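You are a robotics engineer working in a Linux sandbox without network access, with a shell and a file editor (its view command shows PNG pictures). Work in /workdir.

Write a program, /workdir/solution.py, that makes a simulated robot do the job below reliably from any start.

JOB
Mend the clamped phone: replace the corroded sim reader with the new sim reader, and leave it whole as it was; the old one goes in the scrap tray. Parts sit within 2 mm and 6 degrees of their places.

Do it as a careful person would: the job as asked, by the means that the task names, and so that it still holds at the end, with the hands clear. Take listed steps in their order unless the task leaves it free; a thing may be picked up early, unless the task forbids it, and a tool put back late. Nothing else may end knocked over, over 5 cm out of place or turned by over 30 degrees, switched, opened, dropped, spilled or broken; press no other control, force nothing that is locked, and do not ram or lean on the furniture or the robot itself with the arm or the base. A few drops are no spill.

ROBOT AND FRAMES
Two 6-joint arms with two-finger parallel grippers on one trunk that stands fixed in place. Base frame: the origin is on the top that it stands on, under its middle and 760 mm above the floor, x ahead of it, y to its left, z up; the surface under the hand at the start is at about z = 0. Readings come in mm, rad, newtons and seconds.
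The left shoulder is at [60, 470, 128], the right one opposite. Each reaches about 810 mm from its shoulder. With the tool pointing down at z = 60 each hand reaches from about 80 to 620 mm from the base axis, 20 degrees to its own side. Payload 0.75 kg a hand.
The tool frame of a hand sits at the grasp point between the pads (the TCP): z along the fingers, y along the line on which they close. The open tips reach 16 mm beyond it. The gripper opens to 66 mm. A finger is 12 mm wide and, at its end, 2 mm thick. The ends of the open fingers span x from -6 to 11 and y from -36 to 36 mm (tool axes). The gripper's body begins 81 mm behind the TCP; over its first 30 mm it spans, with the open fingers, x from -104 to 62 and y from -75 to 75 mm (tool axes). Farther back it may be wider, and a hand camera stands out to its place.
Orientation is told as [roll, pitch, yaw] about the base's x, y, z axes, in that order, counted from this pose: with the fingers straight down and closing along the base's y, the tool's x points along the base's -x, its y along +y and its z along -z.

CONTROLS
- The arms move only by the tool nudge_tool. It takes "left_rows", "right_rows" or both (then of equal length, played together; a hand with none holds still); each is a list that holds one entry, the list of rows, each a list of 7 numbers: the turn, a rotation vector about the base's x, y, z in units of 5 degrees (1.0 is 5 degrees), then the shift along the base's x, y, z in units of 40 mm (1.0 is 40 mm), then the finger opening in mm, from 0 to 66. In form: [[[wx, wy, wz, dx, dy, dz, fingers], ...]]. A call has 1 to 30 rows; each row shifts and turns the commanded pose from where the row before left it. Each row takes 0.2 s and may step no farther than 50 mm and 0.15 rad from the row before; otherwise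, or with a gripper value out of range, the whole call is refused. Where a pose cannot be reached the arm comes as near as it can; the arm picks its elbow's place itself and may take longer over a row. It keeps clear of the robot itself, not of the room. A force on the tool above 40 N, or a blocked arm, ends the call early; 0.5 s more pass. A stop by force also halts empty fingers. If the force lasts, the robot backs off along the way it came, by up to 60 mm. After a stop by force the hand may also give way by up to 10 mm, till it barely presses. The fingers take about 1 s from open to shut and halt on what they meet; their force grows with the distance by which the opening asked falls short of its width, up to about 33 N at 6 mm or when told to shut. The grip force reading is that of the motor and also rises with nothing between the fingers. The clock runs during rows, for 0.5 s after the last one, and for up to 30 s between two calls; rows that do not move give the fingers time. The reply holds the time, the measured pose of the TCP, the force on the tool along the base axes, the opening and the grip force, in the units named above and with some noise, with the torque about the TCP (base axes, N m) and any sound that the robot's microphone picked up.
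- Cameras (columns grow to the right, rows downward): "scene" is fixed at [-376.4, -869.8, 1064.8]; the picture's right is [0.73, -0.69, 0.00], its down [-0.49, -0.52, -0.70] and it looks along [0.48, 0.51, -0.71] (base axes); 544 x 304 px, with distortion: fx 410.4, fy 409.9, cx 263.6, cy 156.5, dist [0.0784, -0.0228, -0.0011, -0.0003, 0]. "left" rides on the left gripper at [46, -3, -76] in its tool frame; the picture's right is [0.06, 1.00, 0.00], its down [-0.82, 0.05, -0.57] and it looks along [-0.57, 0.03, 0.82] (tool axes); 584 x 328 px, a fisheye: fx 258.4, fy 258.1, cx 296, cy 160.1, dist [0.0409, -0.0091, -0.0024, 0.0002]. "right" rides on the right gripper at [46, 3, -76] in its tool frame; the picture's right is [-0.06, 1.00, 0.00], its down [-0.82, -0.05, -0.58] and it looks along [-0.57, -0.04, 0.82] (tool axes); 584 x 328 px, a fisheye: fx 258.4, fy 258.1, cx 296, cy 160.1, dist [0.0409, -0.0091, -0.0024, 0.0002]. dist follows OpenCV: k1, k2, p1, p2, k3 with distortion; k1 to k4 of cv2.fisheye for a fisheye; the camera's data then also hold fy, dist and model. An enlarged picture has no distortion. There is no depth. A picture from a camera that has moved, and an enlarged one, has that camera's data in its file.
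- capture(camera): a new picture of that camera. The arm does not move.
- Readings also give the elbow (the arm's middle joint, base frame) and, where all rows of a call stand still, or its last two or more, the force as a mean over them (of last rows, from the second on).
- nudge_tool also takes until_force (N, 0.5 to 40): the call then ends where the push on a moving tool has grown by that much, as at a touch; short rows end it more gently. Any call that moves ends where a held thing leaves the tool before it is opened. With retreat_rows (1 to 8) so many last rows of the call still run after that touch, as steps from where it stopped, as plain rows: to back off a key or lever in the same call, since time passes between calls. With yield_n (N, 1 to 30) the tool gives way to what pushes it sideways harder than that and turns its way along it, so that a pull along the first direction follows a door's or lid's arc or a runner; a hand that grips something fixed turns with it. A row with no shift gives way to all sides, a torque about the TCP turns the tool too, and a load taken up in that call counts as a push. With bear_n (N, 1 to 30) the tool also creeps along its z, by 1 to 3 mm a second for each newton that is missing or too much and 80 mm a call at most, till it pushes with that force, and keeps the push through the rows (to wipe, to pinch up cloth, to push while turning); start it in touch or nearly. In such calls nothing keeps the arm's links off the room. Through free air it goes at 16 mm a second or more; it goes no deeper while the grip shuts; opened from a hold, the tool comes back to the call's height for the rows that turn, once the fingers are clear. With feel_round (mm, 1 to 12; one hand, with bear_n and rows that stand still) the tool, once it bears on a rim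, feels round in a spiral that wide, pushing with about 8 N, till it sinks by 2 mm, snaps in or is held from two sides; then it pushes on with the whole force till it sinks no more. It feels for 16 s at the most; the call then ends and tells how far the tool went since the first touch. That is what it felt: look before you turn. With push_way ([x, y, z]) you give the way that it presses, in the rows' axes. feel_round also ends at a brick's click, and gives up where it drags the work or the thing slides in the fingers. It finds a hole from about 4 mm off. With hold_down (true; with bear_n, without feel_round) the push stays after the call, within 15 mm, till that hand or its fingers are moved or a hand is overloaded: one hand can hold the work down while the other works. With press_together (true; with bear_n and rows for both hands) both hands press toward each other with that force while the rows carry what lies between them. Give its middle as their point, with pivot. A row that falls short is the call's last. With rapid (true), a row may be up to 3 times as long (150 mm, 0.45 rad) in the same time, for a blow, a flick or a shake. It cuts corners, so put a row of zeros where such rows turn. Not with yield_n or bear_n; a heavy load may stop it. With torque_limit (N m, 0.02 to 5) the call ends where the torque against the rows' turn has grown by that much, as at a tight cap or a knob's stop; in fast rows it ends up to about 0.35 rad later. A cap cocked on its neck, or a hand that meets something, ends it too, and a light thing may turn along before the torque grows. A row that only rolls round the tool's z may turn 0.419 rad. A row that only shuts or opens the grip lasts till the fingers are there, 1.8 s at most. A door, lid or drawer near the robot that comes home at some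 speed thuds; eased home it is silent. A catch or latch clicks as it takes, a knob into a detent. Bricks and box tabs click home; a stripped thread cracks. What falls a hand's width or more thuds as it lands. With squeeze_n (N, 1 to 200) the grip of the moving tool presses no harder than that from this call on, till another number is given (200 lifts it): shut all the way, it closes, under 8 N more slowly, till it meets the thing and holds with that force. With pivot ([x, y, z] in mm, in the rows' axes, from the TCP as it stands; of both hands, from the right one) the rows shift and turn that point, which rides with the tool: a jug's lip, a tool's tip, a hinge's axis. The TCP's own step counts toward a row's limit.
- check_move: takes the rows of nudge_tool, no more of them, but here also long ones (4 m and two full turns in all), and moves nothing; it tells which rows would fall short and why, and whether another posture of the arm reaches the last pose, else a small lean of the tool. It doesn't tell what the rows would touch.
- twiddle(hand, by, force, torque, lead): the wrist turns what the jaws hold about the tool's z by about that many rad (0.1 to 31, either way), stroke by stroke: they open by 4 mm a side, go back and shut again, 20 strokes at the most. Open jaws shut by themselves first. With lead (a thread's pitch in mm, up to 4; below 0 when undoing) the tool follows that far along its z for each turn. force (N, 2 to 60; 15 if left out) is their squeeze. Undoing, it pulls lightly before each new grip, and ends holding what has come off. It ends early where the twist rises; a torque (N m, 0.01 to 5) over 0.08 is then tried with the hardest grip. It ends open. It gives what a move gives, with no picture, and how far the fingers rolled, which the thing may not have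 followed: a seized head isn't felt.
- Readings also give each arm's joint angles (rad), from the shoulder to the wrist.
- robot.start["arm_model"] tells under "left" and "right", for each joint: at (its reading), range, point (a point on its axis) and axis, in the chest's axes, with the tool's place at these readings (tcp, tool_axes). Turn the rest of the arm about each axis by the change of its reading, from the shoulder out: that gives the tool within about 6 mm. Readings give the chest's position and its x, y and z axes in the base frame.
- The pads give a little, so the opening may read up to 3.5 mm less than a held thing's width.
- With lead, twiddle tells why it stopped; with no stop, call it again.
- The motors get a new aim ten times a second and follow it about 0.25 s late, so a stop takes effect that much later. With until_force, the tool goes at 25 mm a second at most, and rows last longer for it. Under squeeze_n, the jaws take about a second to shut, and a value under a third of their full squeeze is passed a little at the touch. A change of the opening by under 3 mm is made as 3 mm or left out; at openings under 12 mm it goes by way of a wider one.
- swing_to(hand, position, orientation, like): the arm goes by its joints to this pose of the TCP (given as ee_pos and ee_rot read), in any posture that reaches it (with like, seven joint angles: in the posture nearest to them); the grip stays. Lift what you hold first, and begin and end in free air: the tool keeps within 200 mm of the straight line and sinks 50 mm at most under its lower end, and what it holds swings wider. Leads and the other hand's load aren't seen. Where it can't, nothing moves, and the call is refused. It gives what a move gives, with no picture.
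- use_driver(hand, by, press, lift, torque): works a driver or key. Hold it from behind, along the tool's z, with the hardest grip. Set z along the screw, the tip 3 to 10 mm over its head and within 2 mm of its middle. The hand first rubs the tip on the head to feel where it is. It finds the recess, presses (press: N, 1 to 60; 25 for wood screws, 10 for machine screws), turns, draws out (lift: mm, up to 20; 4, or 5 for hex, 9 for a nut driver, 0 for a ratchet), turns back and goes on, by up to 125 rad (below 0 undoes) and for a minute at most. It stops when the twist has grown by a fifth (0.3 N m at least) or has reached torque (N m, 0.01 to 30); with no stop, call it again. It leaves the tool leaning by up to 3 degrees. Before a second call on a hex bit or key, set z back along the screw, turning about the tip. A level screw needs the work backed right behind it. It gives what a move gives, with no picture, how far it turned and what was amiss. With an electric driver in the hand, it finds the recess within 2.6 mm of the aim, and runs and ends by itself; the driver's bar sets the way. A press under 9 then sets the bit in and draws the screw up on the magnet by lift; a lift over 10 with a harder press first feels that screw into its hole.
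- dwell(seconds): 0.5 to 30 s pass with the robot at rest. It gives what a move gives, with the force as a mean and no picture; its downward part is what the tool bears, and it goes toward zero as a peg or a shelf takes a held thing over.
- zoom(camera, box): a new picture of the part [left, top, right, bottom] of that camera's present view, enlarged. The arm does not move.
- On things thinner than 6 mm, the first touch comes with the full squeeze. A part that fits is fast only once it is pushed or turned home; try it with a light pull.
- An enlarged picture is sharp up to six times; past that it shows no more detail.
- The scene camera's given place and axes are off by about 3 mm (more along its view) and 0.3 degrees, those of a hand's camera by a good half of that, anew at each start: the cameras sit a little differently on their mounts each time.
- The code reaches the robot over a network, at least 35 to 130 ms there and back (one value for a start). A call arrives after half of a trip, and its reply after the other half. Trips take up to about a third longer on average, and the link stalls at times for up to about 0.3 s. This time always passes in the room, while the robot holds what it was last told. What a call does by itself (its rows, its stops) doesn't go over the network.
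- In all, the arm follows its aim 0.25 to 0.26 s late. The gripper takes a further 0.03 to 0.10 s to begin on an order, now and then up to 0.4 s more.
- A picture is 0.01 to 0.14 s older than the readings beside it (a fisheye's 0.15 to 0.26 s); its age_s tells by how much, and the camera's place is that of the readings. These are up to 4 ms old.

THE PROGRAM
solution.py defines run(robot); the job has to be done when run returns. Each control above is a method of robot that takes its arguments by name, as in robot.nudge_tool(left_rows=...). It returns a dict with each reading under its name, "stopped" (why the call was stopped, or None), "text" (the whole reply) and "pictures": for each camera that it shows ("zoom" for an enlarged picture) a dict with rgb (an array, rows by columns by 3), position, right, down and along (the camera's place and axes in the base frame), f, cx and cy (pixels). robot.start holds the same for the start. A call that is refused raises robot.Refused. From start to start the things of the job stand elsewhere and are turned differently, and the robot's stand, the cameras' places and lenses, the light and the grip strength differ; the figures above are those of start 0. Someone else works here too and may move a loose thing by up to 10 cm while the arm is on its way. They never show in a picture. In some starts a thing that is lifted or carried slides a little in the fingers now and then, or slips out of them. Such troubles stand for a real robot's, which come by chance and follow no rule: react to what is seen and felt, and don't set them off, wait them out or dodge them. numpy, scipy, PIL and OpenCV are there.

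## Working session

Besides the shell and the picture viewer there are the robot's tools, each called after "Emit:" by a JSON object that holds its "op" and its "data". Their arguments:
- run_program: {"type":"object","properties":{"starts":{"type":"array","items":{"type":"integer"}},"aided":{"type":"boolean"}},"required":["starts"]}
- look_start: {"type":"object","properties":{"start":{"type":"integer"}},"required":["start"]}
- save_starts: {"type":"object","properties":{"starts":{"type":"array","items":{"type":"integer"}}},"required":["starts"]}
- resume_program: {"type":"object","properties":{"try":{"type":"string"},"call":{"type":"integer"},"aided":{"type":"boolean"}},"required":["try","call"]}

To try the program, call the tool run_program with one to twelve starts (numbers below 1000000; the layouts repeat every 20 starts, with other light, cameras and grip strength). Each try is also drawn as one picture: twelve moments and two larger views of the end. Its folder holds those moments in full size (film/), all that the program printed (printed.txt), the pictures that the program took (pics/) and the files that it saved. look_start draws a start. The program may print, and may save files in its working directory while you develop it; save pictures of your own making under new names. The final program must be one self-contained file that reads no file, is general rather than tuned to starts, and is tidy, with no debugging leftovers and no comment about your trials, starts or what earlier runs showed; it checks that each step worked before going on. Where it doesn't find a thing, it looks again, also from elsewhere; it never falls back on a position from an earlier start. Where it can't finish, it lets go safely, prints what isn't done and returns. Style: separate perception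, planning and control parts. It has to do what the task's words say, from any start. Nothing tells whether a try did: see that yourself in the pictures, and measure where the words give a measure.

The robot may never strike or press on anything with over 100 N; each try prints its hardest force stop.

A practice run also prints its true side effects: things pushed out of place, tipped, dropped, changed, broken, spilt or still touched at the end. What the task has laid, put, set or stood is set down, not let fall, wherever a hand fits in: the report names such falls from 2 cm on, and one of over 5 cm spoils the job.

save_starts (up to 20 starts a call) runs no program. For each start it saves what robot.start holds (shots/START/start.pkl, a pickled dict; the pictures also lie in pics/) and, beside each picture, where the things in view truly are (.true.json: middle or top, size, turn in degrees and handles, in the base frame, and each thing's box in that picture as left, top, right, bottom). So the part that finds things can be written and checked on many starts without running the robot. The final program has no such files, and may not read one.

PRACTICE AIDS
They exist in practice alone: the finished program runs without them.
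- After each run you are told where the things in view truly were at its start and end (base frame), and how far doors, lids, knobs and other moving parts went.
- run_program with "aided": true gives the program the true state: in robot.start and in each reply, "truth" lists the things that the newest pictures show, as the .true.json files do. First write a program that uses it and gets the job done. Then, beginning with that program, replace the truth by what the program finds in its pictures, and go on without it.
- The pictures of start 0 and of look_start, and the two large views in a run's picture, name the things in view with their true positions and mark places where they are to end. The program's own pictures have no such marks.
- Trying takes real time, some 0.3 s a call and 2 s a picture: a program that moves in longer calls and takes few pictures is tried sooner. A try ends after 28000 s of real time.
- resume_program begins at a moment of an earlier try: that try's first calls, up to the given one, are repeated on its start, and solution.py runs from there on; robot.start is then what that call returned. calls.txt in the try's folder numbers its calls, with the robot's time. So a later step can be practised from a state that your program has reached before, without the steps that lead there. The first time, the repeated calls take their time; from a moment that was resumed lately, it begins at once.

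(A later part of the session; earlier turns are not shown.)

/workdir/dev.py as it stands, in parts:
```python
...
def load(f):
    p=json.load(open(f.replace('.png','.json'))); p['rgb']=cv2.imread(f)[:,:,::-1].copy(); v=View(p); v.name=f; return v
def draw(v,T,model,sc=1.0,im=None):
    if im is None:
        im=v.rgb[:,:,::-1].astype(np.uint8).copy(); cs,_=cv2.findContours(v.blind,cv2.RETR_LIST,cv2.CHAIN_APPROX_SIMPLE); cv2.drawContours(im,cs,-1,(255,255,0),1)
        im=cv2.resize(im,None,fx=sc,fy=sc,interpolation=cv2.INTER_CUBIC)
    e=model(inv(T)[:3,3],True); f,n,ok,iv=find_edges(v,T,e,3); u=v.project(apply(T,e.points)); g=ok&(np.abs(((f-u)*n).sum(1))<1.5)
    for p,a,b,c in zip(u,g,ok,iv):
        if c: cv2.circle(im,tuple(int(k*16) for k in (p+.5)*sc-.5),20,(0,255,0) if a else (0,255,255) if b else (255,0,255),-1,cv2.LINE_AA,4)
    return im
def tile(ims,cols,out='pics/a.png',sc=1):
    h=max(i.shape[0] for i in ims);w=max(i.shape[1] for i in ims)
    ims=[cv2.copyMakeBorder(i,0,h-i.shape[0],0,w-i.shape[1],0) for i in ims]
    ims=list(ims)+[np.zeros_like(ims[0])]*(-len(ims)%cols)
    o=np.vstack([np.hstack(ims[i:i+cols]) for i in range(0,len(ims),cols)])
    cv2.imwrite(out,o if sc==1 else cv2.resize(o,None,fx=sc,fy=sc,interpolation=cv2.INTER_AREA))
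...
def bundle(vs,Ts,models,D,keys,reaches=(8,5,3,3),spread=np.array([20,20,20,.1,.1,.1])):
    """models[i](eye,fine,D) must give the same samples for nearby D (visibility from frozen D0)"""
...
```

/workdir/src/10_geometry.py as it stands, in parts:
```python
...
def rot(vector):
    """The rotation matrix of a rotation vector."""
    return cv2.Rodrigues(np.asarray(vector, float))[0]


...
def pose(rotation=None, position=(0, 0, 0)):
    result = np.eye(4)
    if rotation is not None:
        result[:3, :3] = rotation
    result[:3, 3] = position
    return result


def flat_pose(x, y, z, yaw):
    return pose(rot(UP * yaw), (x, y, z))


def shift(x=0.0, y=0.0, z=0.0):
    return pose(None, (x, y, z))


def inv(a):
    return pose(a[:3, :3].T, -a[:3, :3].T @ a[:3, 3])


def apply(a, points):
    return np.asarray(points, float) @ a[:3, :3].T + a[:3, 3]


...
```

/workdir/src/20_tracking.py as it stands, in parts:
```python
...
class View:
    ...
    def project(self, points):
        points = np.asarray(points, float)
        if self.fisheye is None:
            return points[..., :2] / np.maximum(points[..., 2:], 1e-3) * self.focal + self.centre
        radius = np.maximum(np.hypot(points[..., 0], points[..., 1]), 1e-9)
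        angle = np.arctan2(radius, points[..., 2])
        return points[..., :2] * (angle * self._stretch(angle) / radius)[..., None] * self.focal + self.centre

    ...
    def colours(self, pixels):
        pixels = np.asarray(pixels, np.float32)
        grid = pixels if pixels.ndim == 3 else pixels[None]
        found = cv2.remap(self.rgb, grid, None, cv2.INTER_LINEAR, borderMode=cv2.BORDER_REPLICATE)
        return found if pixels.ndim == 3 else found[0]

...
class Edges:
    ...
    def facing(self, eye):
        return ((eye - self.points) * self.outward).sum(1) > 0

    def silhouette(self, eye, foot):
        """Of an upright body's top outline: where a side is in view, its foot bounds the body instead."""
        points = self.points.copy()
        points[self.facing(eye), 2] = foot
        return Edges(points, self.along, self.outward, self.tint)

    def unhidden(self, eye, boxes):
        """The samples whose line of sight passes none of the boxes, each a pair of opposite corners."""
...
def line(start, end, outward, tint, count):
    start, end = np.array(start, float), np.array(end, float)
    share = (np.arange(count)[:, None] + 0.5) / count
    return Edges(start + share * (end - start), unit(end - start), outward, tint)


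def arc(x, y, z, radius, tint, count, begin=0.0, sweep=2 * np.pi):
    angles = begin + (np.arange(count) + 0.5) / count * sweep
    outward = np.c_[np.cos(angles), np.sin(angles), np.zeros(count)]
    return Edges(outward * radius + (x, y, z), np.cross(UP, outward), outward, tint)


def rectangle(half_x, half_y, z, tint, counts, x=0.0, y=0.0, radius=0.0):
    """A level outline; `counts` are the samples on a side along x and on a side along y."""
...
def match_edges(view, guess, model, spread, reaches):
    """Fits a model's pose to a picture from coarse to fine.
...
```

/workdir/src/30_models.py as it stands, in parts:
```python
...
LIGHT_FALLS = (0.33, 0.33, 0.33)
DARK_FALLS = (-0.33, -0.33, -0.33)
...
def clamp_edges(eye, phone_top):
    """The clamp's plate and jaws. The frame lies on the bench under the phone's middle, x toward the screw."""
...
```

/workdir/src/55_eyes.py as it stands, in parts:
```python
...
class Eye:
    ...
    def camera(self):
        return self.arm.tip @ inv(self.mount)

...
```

View /workdir/pics/b.png

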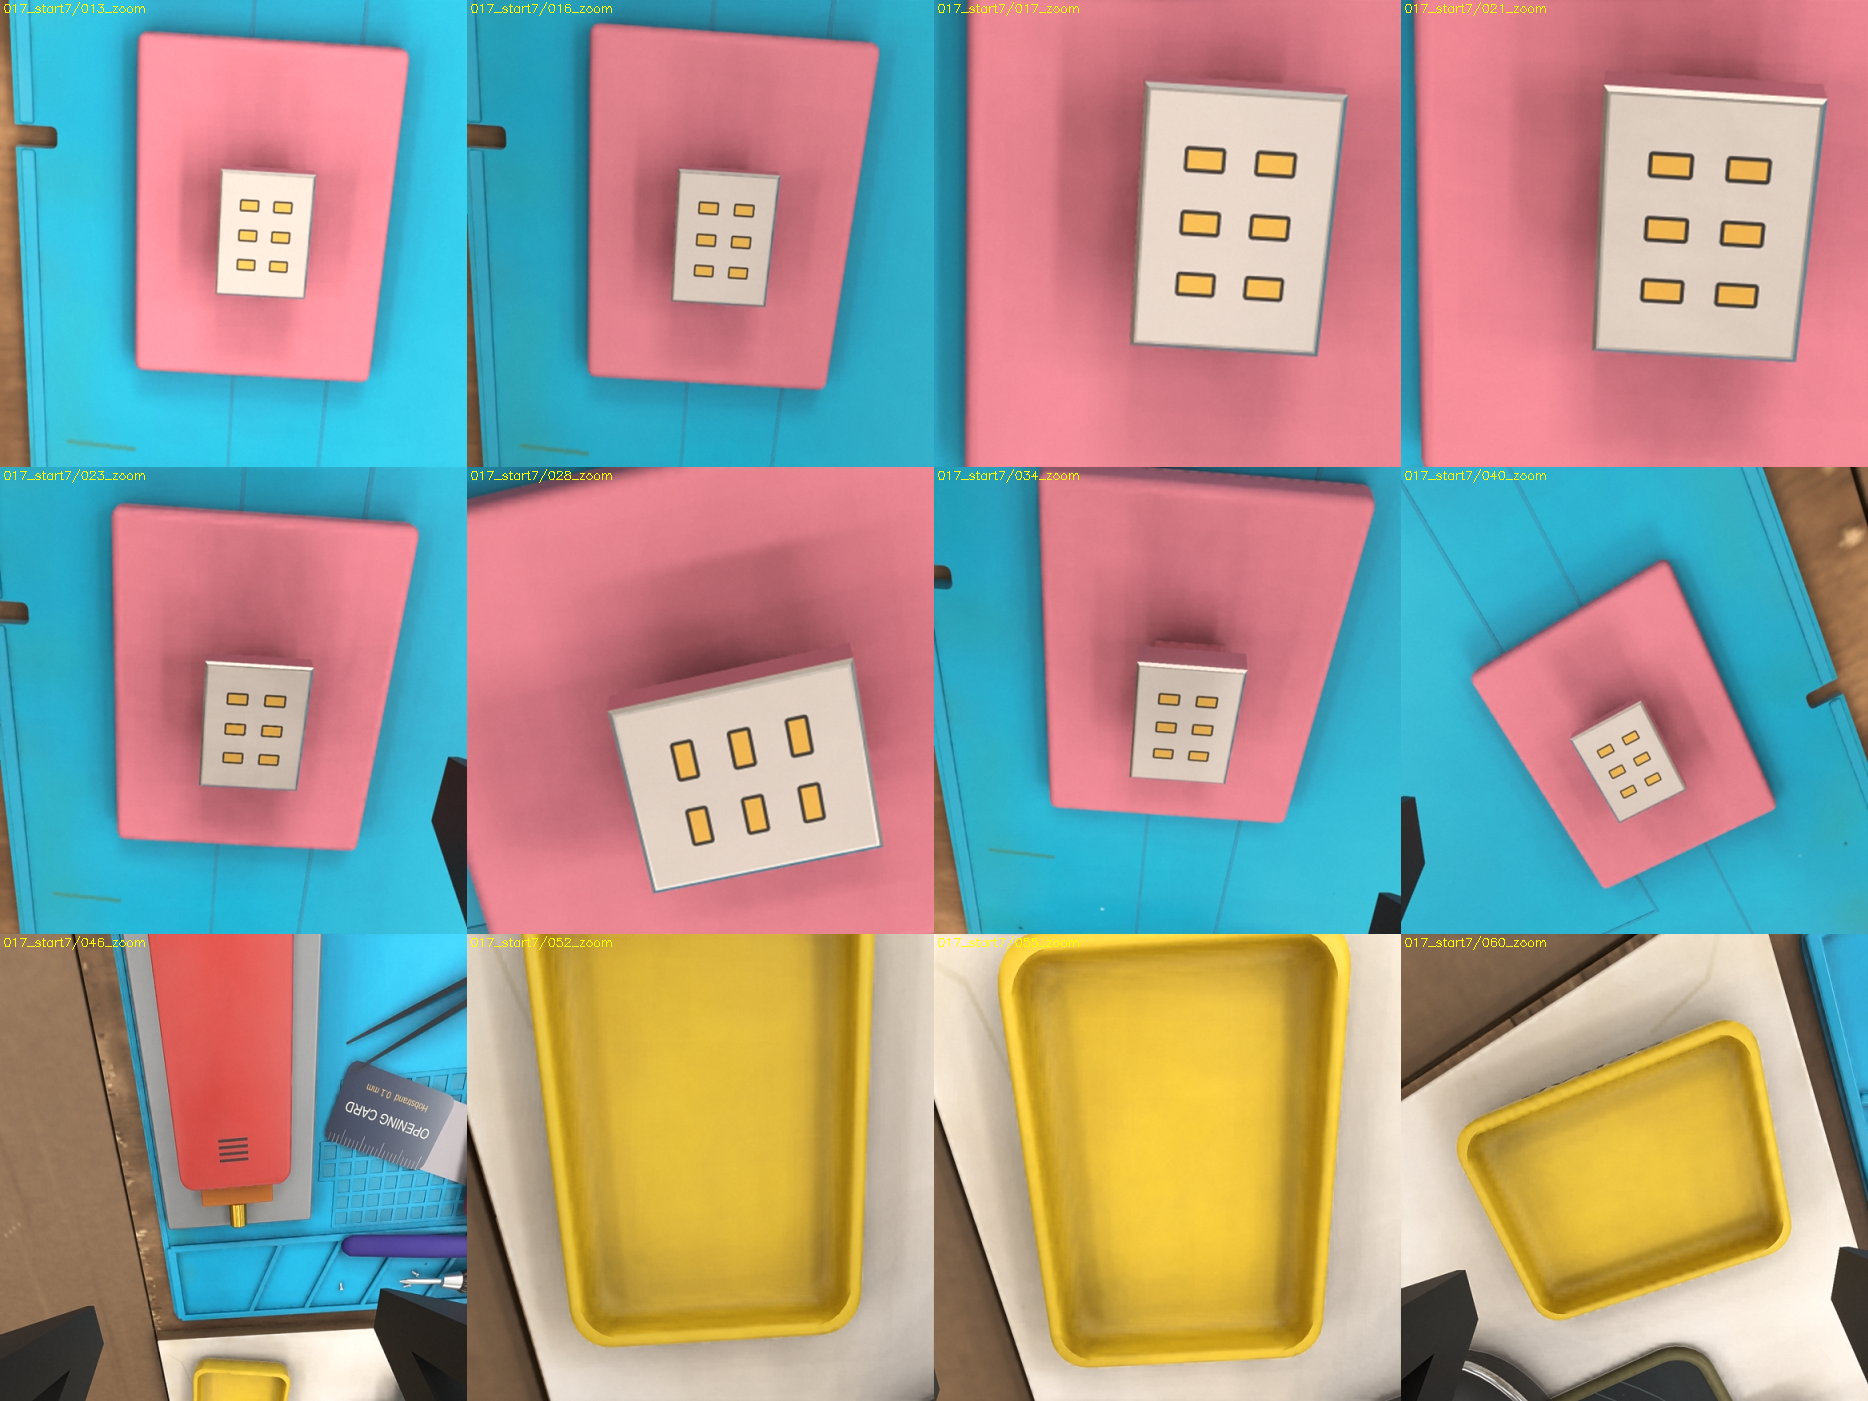

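```bash
cd /workdir
grep -h "survey\|fingers\|phone" runs/011_start0/printed.txt | head -20; grep -h "survey\|fingers\|phone" runs/012_start0/printed.txt | head; cat > m3.py <<'EOF'
from dev import *
fs=['runs/011_start0/pics/%03d_zoom.png'%i for i in (104,108,111,123)]+['runs/012_start0/pics/%03d_zoom.png'%i for i in (113,117,120,151,154,159,163,168,173)]
PH=flat_pose(293,10,0,-np.pi/2); vs=[load(f) for f in fs]; Ts=[]
lens=lambda z:arc(-42.36,0,z,2.3,(-1,0,1),12)
model=lambda e,f:clamp_edges(e,36)
ims=[]
for v in vs:
    best=None
    for rx in(-.04,0,.04):
      for ry in(-.04,0,.04):
        T=pose(rot([rx,ry,0]))@inv(v.camera)@PH
        m=match_edges(v,T,model,[20,20,20,.1,.1,.1],(30,30,20,12,8,6,4,3))
        if best is None or m.agreeing>best.agreeing: best=m
    print(v.name,best.agreeing,round(best.share,2),inv(best.pose)[:3,3],inv(inv(v.camera)@PH)[:3,3]); Ts.append(best.pose); ims.append(draw(v,best.pose,model))
tile(ims,5,sc=.65); pickle.dump((fs,Ts),open('m3.pkl','wb'))
EOF
python3 m3.py
```

```text
fingers right [-3.37 -0.46  2.3   0.   -0.   -0.  ] 1.0
phone 276 0.99 [ 2.19 -2.08 -1.13] [-0.75 -2.87  0.32]
  survey [286.24  15.33  -1.5 ] [ 0.   -0.15 -0.02  2.97  0.7  -0.08]
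phone 227 0.97 [-1.05  0.08 -0.34] [-0.4  -0.42  0.12]
  survey [283.76  16.38  -1.54] [ 0.   -0.29  0.21  3.32  0.44  2.34]
fingers left [-1.93  1.7  -1.75  0.    0.   -0.  ] 0.99
phone 273 0.98 [ 0.74 -1.21  4.38] [-1.65 -0.65  0.07]
  survey [291.47  12.66  -1.55] [-0.38 -0.31  0.46 -0.55  1.71 -0.34]
phone 211 0.82 [ 2.43  3.97 -2.81] [ 0.34 -0.77  0.87]
  survey [293.7   11.73  -1.54] [-0.39  0.26 -0.74 -0.99  2.69  0.52]
phone 220 1.0 [-0.56 -0.4  -0.12] [-0.17 -0.21  0.05]
  survey [292.83  12.41  -1.55] [-1.1  -0.13 -0.09  3.4   0.6   1.79]
   TRUTH clamped keypad phone [293.0, 9.0, 19.0] [156.0, 74.0, 33.0] -90.0 0 [3.0, 36.0]
   TRUTH keypad phone battery [293.0, 2.0, 33.0] [54.0, 36.0, 6.0] -90.0 0 [30.0, 36.0]
   TRUTH clamped keypad phone [293.0, 9.0, 19.0] [156.0, 74.0, 33.0] -90.0 0 [3.0, 36.0]
   TRUTH keypad phone battery [293.0, 2.0, 33.0] [54.0, 36.0, 6.0] -90.0 0 [30.0, 36.0]
   TRUTH clamped keypad phone [293.0, 8.0, 19.0] [156.0, 74.0, 33.0] -90.0 0 [3.0, 36.0]
   TRUTH keypad phone battery [294.0, 2.0, 33.0] [54.0, 36.0, 6.0] -90.0 0 [30.0, 36.0]
   TRUTH clamped keypad phone [293.0, 8.0, 19.0] [156.0, 74.0, 33.0] -90.0 0 [3.0, 36.0]
   TRUTH keypad phone battery [291.0, -2.0, 49.0] [54.0, 36.0, 6.0] -90.0 2 [46.0, 53.0]
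fingers right [-3.11  0.46  1.99  0.    0.   -0.  ] 0.97
   TRUTH clamped keypad phone [293.0, 8.0, 19.0] [156.0, 74.0, 33.0] -90.0 0 [3.0, 36.0]
   TRUTH keypad phone battery [194.0, 16.0, 3.0] [54.0, 36.0, 6.0] -90.0 0 [0.0, 6.0]
   TRUTH clamped keypad phone [293.0, 8.0, 19.0] [156.0, 74.0, 33.0] -90.0 0 [3.0, 36.0]
   TRUTH keypad phone battery [194.0, 16.0, 3.0] [54.0, 36.0, 6.0] -90.0 0 [0.0, 6.0]
   TRUTH clamped keypad phone [293.0, 8.0, 19.0] [156.0, 74.0, 33.0] -90.0 0 [3.0, 36.0]
   TRUTH keypad phone battery [194.0, 16.0, 3.0] [54.0, 36.0, 6.0] -90.0 0 [0.0, 6.0]
   TRUTH clamped keypad phone [293.0, 8.0, 19.0] [156.0, 74.0, 33.0] -90.0 0 [3.0, 36.0]
   TRUTH keypad phone battery [194.0, 16.0, 3.0] [54.0, 36.0, 6.0] -90.0 0 [0.0, 6.0]
   TRUTH clamped keypad phone [293.0, 8.0, 19.0] [156.0, 74.0, 33.0] -90.0 0 [3.0, 36.0]
runs/011_start0/pics/104_zoom.png 99 0.99 [-49.35   3.88 202.74] [-49.5  -2.5 199.3]
runs/011_start0/pics/108_zoom.png 82 1.0 [-37.9    3.72 150.89] [-39.   -2.1 146.2]
runs/011_start0/pics/111_zoom.png 80 0.99 [-32.77   5.12 142.38] [-34.   -0.9 137.5]
runs/011_start0/pics/123_zoom.png 113 0.9 [-24.01  27.35 150.76] [-28.7  19.5 146.3]
runs/012_start0/pics/113_zoom.png 79 1.0 [-32.97   5.03 142.35] [-34.   -1.  137.7]
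runs/012_start0/pics/117_zoom.png 76 0.86 [-38.85 -43.49 134.12] [-43.  -50.6 126.6]
runs/012_start0/pics/120_zoom.png 109 0.99 [  2.13 -83.31 116.25] [  1.9 -81.9 114.4]
runs/012_start0/pics/151_zoom.png 48 0.56 [-13.56   4.03 151.59] [ -7.9  -2.4 147.2]
runs/012_start0/pics/154_zoom.png 103 0.84 [ -5.62  -7.73 148.16] [ -4.1  -8.9 141.4]
runs/012_start0/pics/159_zoom.png 138 0.91 [  1.97 -12.3  152.59] [  1.7 -13.6 146. ]
runs/012_start0/pics/163_zoom.png 104 0.95 [  5.39 -64.71 113.26] [  5.2 -63.3 111.5]
runs/012_start0/pics/168_zoom.png 104 0.76 [ 14.5  -13.12 151.89] [ 14.6 -11.2 146.6]
runs/012_start0/pics/173_zoom.png 58 0.64 [ 20.85  -4.19 141.88] [ 17.4  -3.8 139.8]
```

View /workdir/pics/a.png

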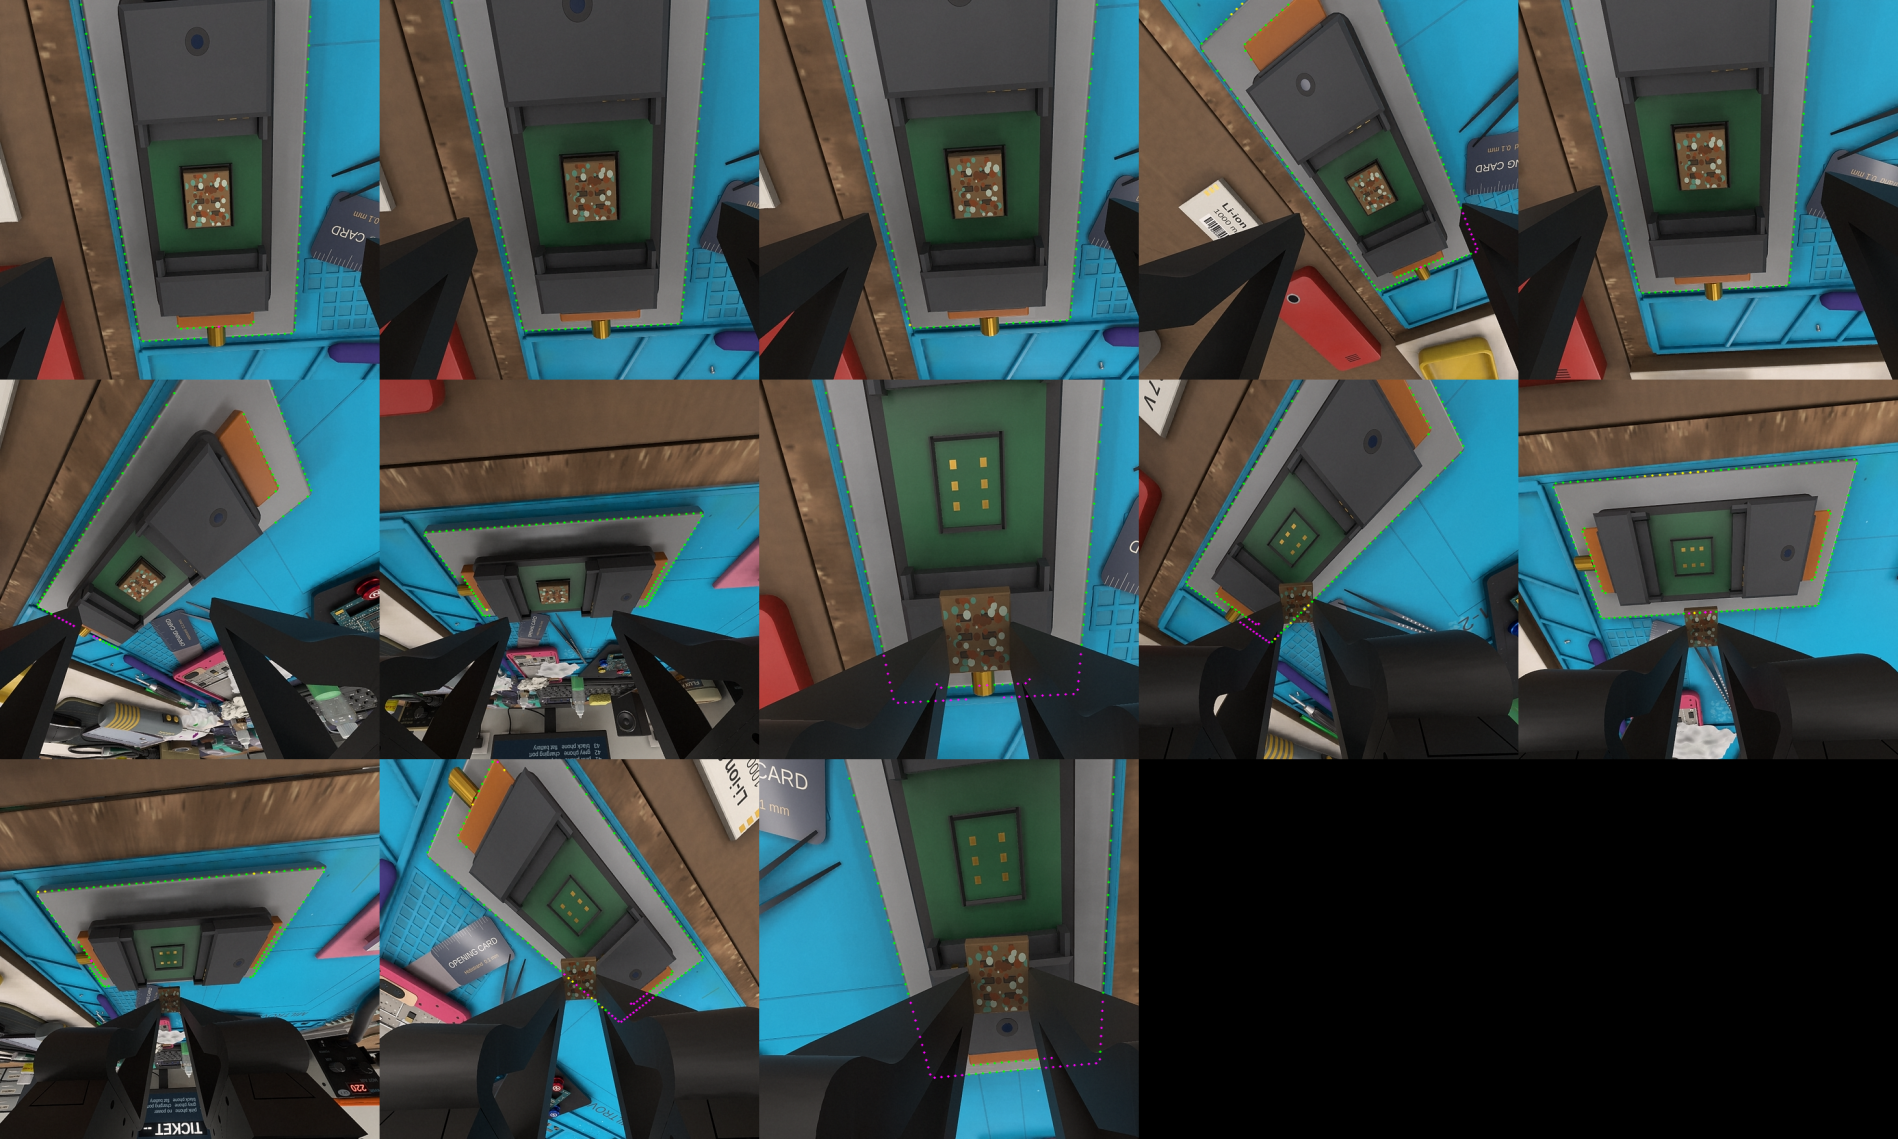

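```bash
cd /workdir && cat >> dev.py <<'EOF'
def ortho(v,T,z,xr,yr,ppm=8,grid=10):
    xs=np.arange(xr[0],xr[1],1/ppm); ys=np.arange(yr[1],yr[0],-1/ppm); X,Y=np.meshgrid(xs,ys)
    im=v.colours(v.project(apply(T,np.dstack([X,Y,X*0+z]))))[:,:,::-1]; im=np.clip(255*(im/255)**.7,0,255).astype(np.uint8).copy()
    for x in range(int(np.ceil(xr[0]/grid))*grid,int(xr[1]),grid):
        u=int((x-xr[0])*ppm); cv2.putText(im,str(x),(u-8,10),0,.35,(255,255,255))
        for y in range(int(np.ceil(yr[0]/grid))*grid,int(yr[1]),grid):
            w=int((yr[1]-y)*ppm); cv2.drawMarker(im,(u,w),(0,0,255),0,5); cv2.putText(im,str(y),(0,w+4),0,.35,(255,255,255))
    return im
EOF
cat > m4.py <<'EOF'
from dev import *
fs,Ts=pickle.load(open('m3.pkl','rb')); vs=[load(f) for f in fs]
tile([ortho(vs[i],Ts[i],z,(-60,60),(-28,28),8) for i in (3,9,11) for z in (25,35.5)],2,'pics/b.png')
EOF
python3 m4.py
```

```text
(no output)
```

View /workdir/pics/b.png

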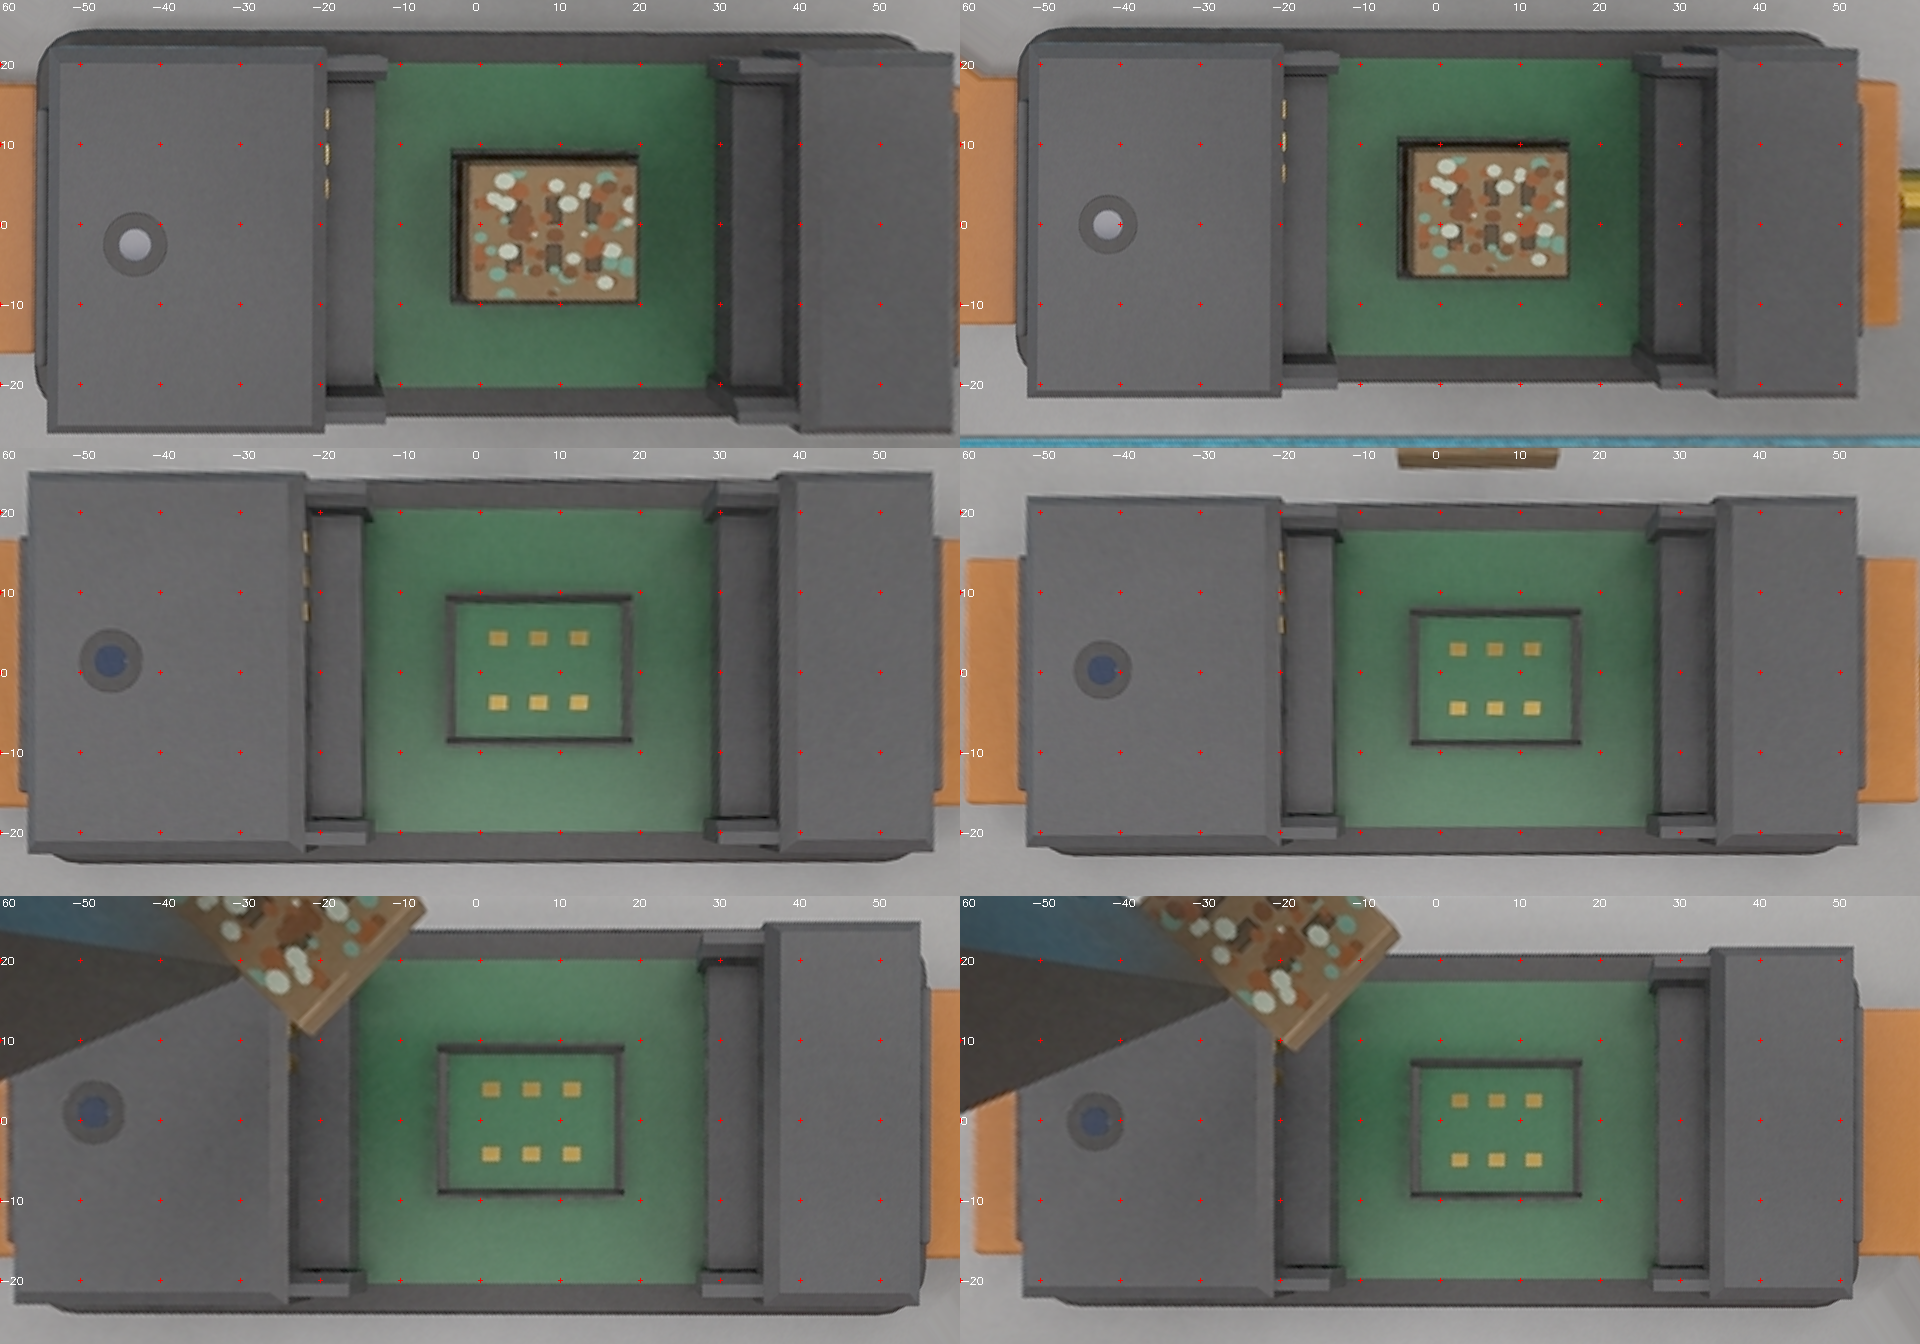

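```bash
cd /workdir && cat > m5.py <<'EOF'
from dev import *
fs,Ts=pickle.load(open('m3.pkl','rb')); vs=[load(f) for f in fs]
GREEN_FALLS=(-0.6,1.2,-0.6); GREEN_RISES=(0.3,-1.3,0.3)
D=dict(by=20.1,bz=25,sx=7,rx=11.6,ry=9.4,rz=26.5,pp=5,py=4,pw=1.1,ph=.85,pz=25.05,lx=-42,lz=36,lr=3.6,ky=22,kz=34.3,kx=52,ex=21,ez=30,body=23.8,bodyz=24.1,ox=9.9,oy=7.9,oz=30,osx=7)
def mk(empty):
  def model(eye,fine,D):
    blocks=[((-52,-22,24),(-20,22,36)),((34,-22,24),(52,22,36)),((-20,-21,24),(-14,21,30)),((28,-21,24),(34,21,30))]
    e=clamp_edges(eye,36)
    for s in(-1,1): e+=line((-10,s*D['by'],D['bz']),(24,s*D['by'],D['bz']),(0,s,0),GREEN_FALLS,16).unhidden(eye,blocks)
    e+=rectangle(D['rx'],D['ry'],D['rz'],GREEN_RISES,(12,10),x=D['sx']).silhouette(eye,D['bz']).unhidden(eye,blocks+([] if empty else [((-3,-8,25),(17,8,30.3))]))
    if empty:
      for i in(-1,0,1):
        for s in(-1,1): e+=rectangle(D['pw'],D['ph'],D['pz'],(1,0,-.5),(2,2),x=D['sx']+i*D['pp'],y=s*D['py'])
    else:
      r=rectangle(D['ox'],D['oy'],D['oz'],(1,0,-.3),(12,10),x=D['osx']); e+=r[~r.facing(eye)]
    e+=arc(D['lx'],0,D['lz'],D['lr'],DARK_FALLS,14)
    for a,b in((-50,-22),(36,50)):
      for s in(-1,1):
        k=line((a,s*D['ky'],D['kz']),(b,s*D['ky'],D['kz']),(0,s,0),DARK_FALLS,8)
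        if s*eye[1]<0: e+=k
    return e
  return model
ms=[mk(i>=7) for i in range(len(vs))]
close=[load('runs/012_start0/pics/%03d_zoom.png'%i) for i in (152,155,160,164,169,174)]
Tc=[inv(c.camera)@vs[7+i].camera@Ts[7+i] for i,c in enumerate(close)]
close2=[load('runs/011_start0/pics/%03d_zoom.png'%i) for i in (105,109,112,124)]+[load('runs/012_start0/pics/%03d_zoom.png'%i) for i in (118,121)]
Tc2=[inv(c.camera)@vs[j].camera@Ts[j] for j,c in zip((0,1,2,3,5,6),close2)]
keys='by bz sx rx ry rz pp py pw ph pz lx lz lr ky kz ox oy oz osx'.split()
Ts=bundle(vs,Ts,ms,D,keys,reaches=(5,4,3,3))
vs2=vs+close+close2; ms2=ms+[mk(True)]*6+[mk(False)]*6
Tc=[inv(c.camera)@vs[7+i].camera@Ts[7+i] for i,c in enumerate(close)]; Tc2=[inv(c.camera)@vs[j].camera@Ts[j] for j,c in zip((0,1,2,3,5,6),close2)]
T2=bundle(vs2,Ts+Tc+Tc2,ms2,D,keys,reaches=(5,4,3,3),spread=np.array([.1,.1,.1,.001,.001,.001]))
tile([draw(vs2[i],T2[i],lambda e,f:ms2[i](e,f,D)) for i in (1,3,9,13,16,20)],3)
pickle.dump((fs,Ts),open('m5.pkl','wb'))
EOF
python3 m5.py
```

```text
by=20.11(0.01), bz=25.00(0.03), sx=7.09(0.03), rx=11.54(0.01), ry=9.32(0.01), rz=27.19(0.07), pp=5.01(0.01), py=4.01(0.01), pw=1.07(0.01), ph=0.88(0.01), pz=25.21(0.06), lx=-42.08(0.03), lz=36.11(0.05), lr=3.68(0.01), ky=22.04(0.02), kz=34.58(0.07), ox=10.01(0.04), oy=8.04(0.01), oz=29.61(0.07), osx=7.11(0.04) med res 0.186
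by=20.05(0.01), bz=25.08(0.02), sx=7.10(0.01), rx=11.54(0.00), ry=9.52(0.00), rz=26.71(0.03), pp=5.00(0.00), py=4.00(0.00), pw=1.05(0.00), ph=0.85(0.00), pz=25.19(0.03), lx=-42.02(0.02), lz=36.17(0.04), lr=3.68(0.01), ky=22.01(0.02), kz=34.62(0.06), ox=10.04(0.01), oy=8.04(0.01), oz=29.66(0.03), osx=7.07(0.01) med res 0.162
```

View /workdir/pics/a.png

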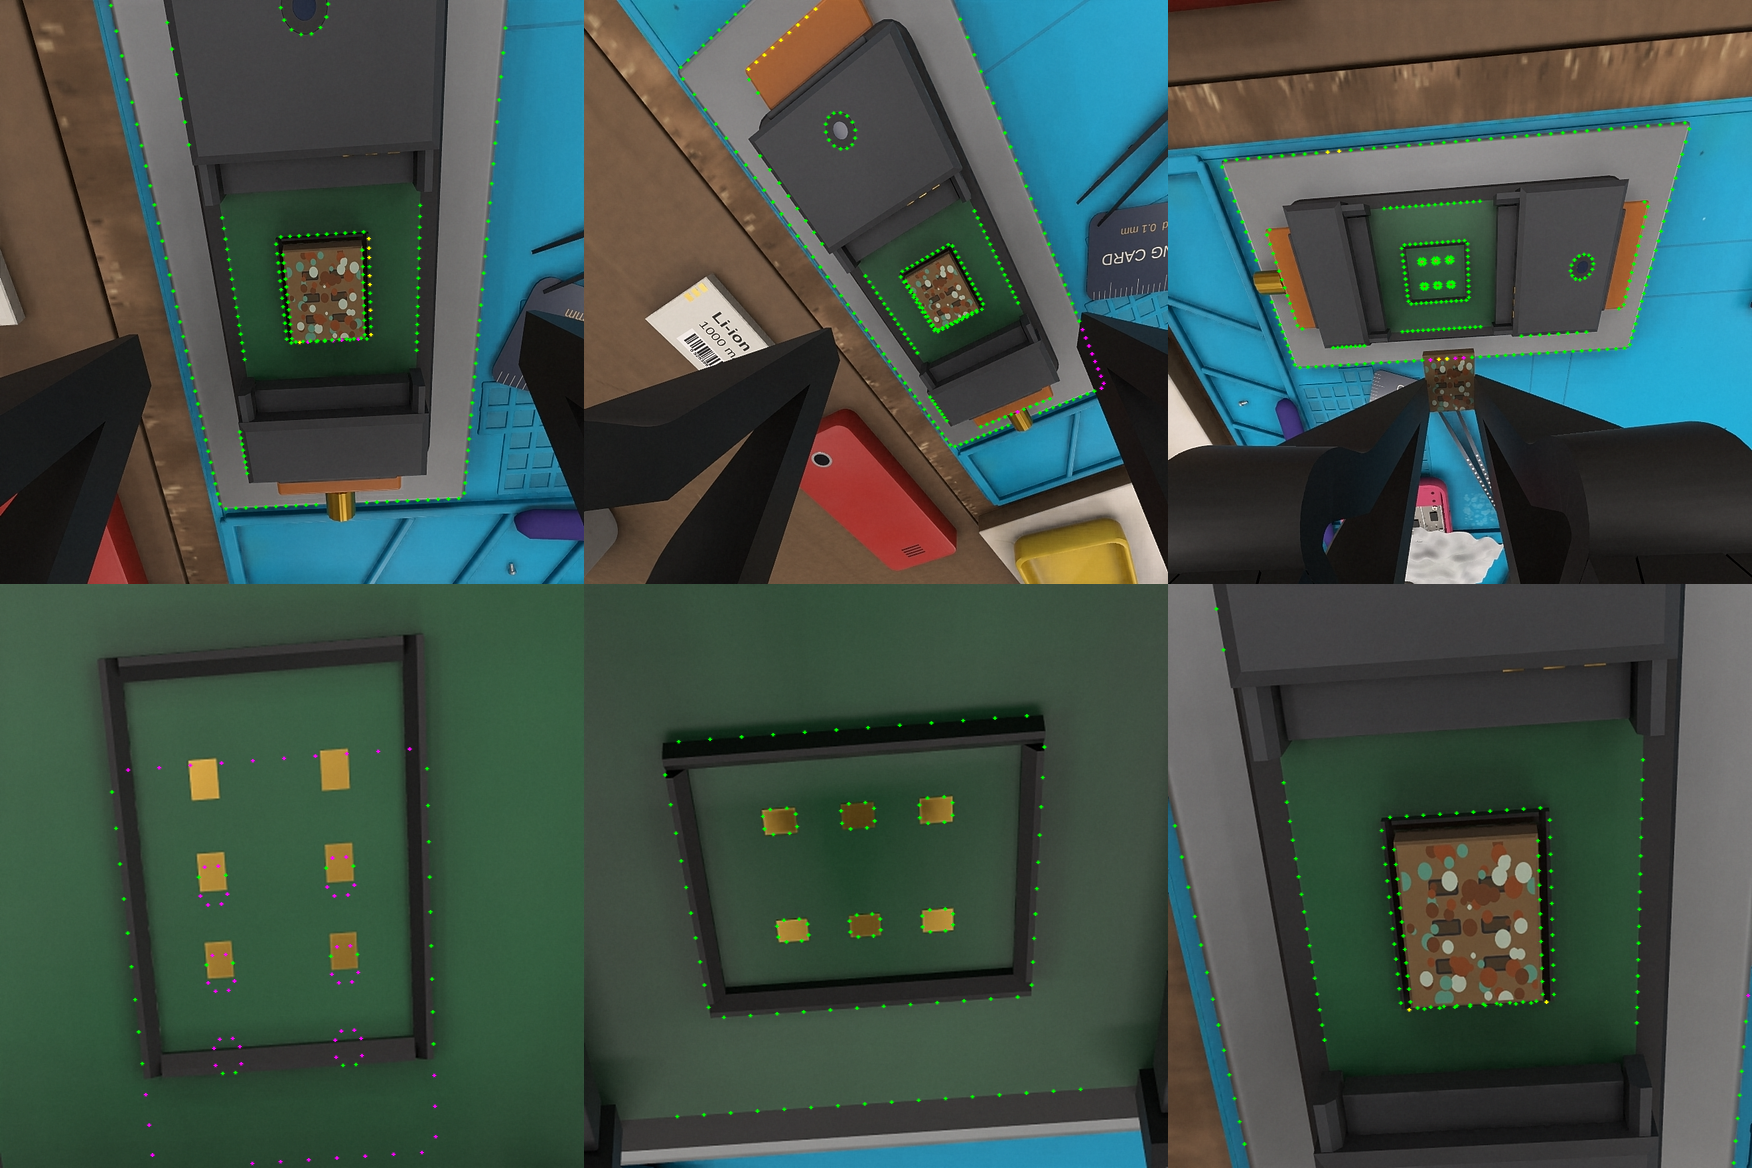

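```bash
cd /workdir
cat > m6.py <<'EOF'
from dev import *
fs=['runs/008_start0/pics/%03d_zoom.png'%i for i in (78,81,84,87,90)]+['runs/011_start0/pics/%03d_zoom.png'%i for i in (62,73,84)]
PH=flat_pose(293,10,0,-np.pi/2); vs=[load(f) for f in fs]; Ts=[]
def model(eye,fine):
    e=clamp_edges(eye,36)+arc(-42.05,0,36.15,3.68,DARK_FALLS,14)
    r=rectangle(27,18,36,LIGHT_FALLS,(20,14),x=7.05); return e+r[~r.facing(eye)]
ims=[]
for v in vs:
    best=None
    for rx in(-.04,0,.04):
      for ry in(-.04,0,.04):
        T=pose(rot([rx,ry,0]))@inv(v.camera)@PH
        m=match_edges(v,T,model,[20,20,20,.1,.1,.1],(30,30,20,12,8,6,4,3))
        if best is None or m.agreeing>best.agreeing: best=m
    print(v.name,best.agreeing,round(best.share,2),inv(best.pose)[:3,3]); Ts.append(best.pose); ims.append(draw(v,best.pose,model))
ims+=[ortho(vs[i],Ts[i]@shift(7.05),36,(-32,32),(-24,24),9) for i in (1,2,5,6)]
tile(ims,4,sc=.8); pickle.dump((fs,Ts),open('m6.pkl','wb'))
EOF
python3 m6.py
```

```text
runs/008_start0/pics/078_zoom.png 184 0.93 [ 64.     8.72 203.01]
runs/008_start0/pics/081_zoom.png 157 0.99 [ 49.45   8.05 163.65]
runs/008_start0/pics/084_zoom.png 135 0.69 [ 34.35  33.25 166.22]
runs/008_start0/pics/087_zoom.png 180 0.87 [ 29.87 -31.35 164.88]
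runs/008_start0/pics/090_zoom.png 200 0.94 [ -9.92 -33.86 163.85]
runs/011_start0/pics/062_zoom.png 155 0.99 [-38.34   3.51 153.32]
runs/011_start0/pics/073_zoom.png 76 0.67 [-39.82   2.04 125.17]
runs/011_start0/pics/084_zoom.png 55 0.53 [-36.93   0.23 140.29]
```

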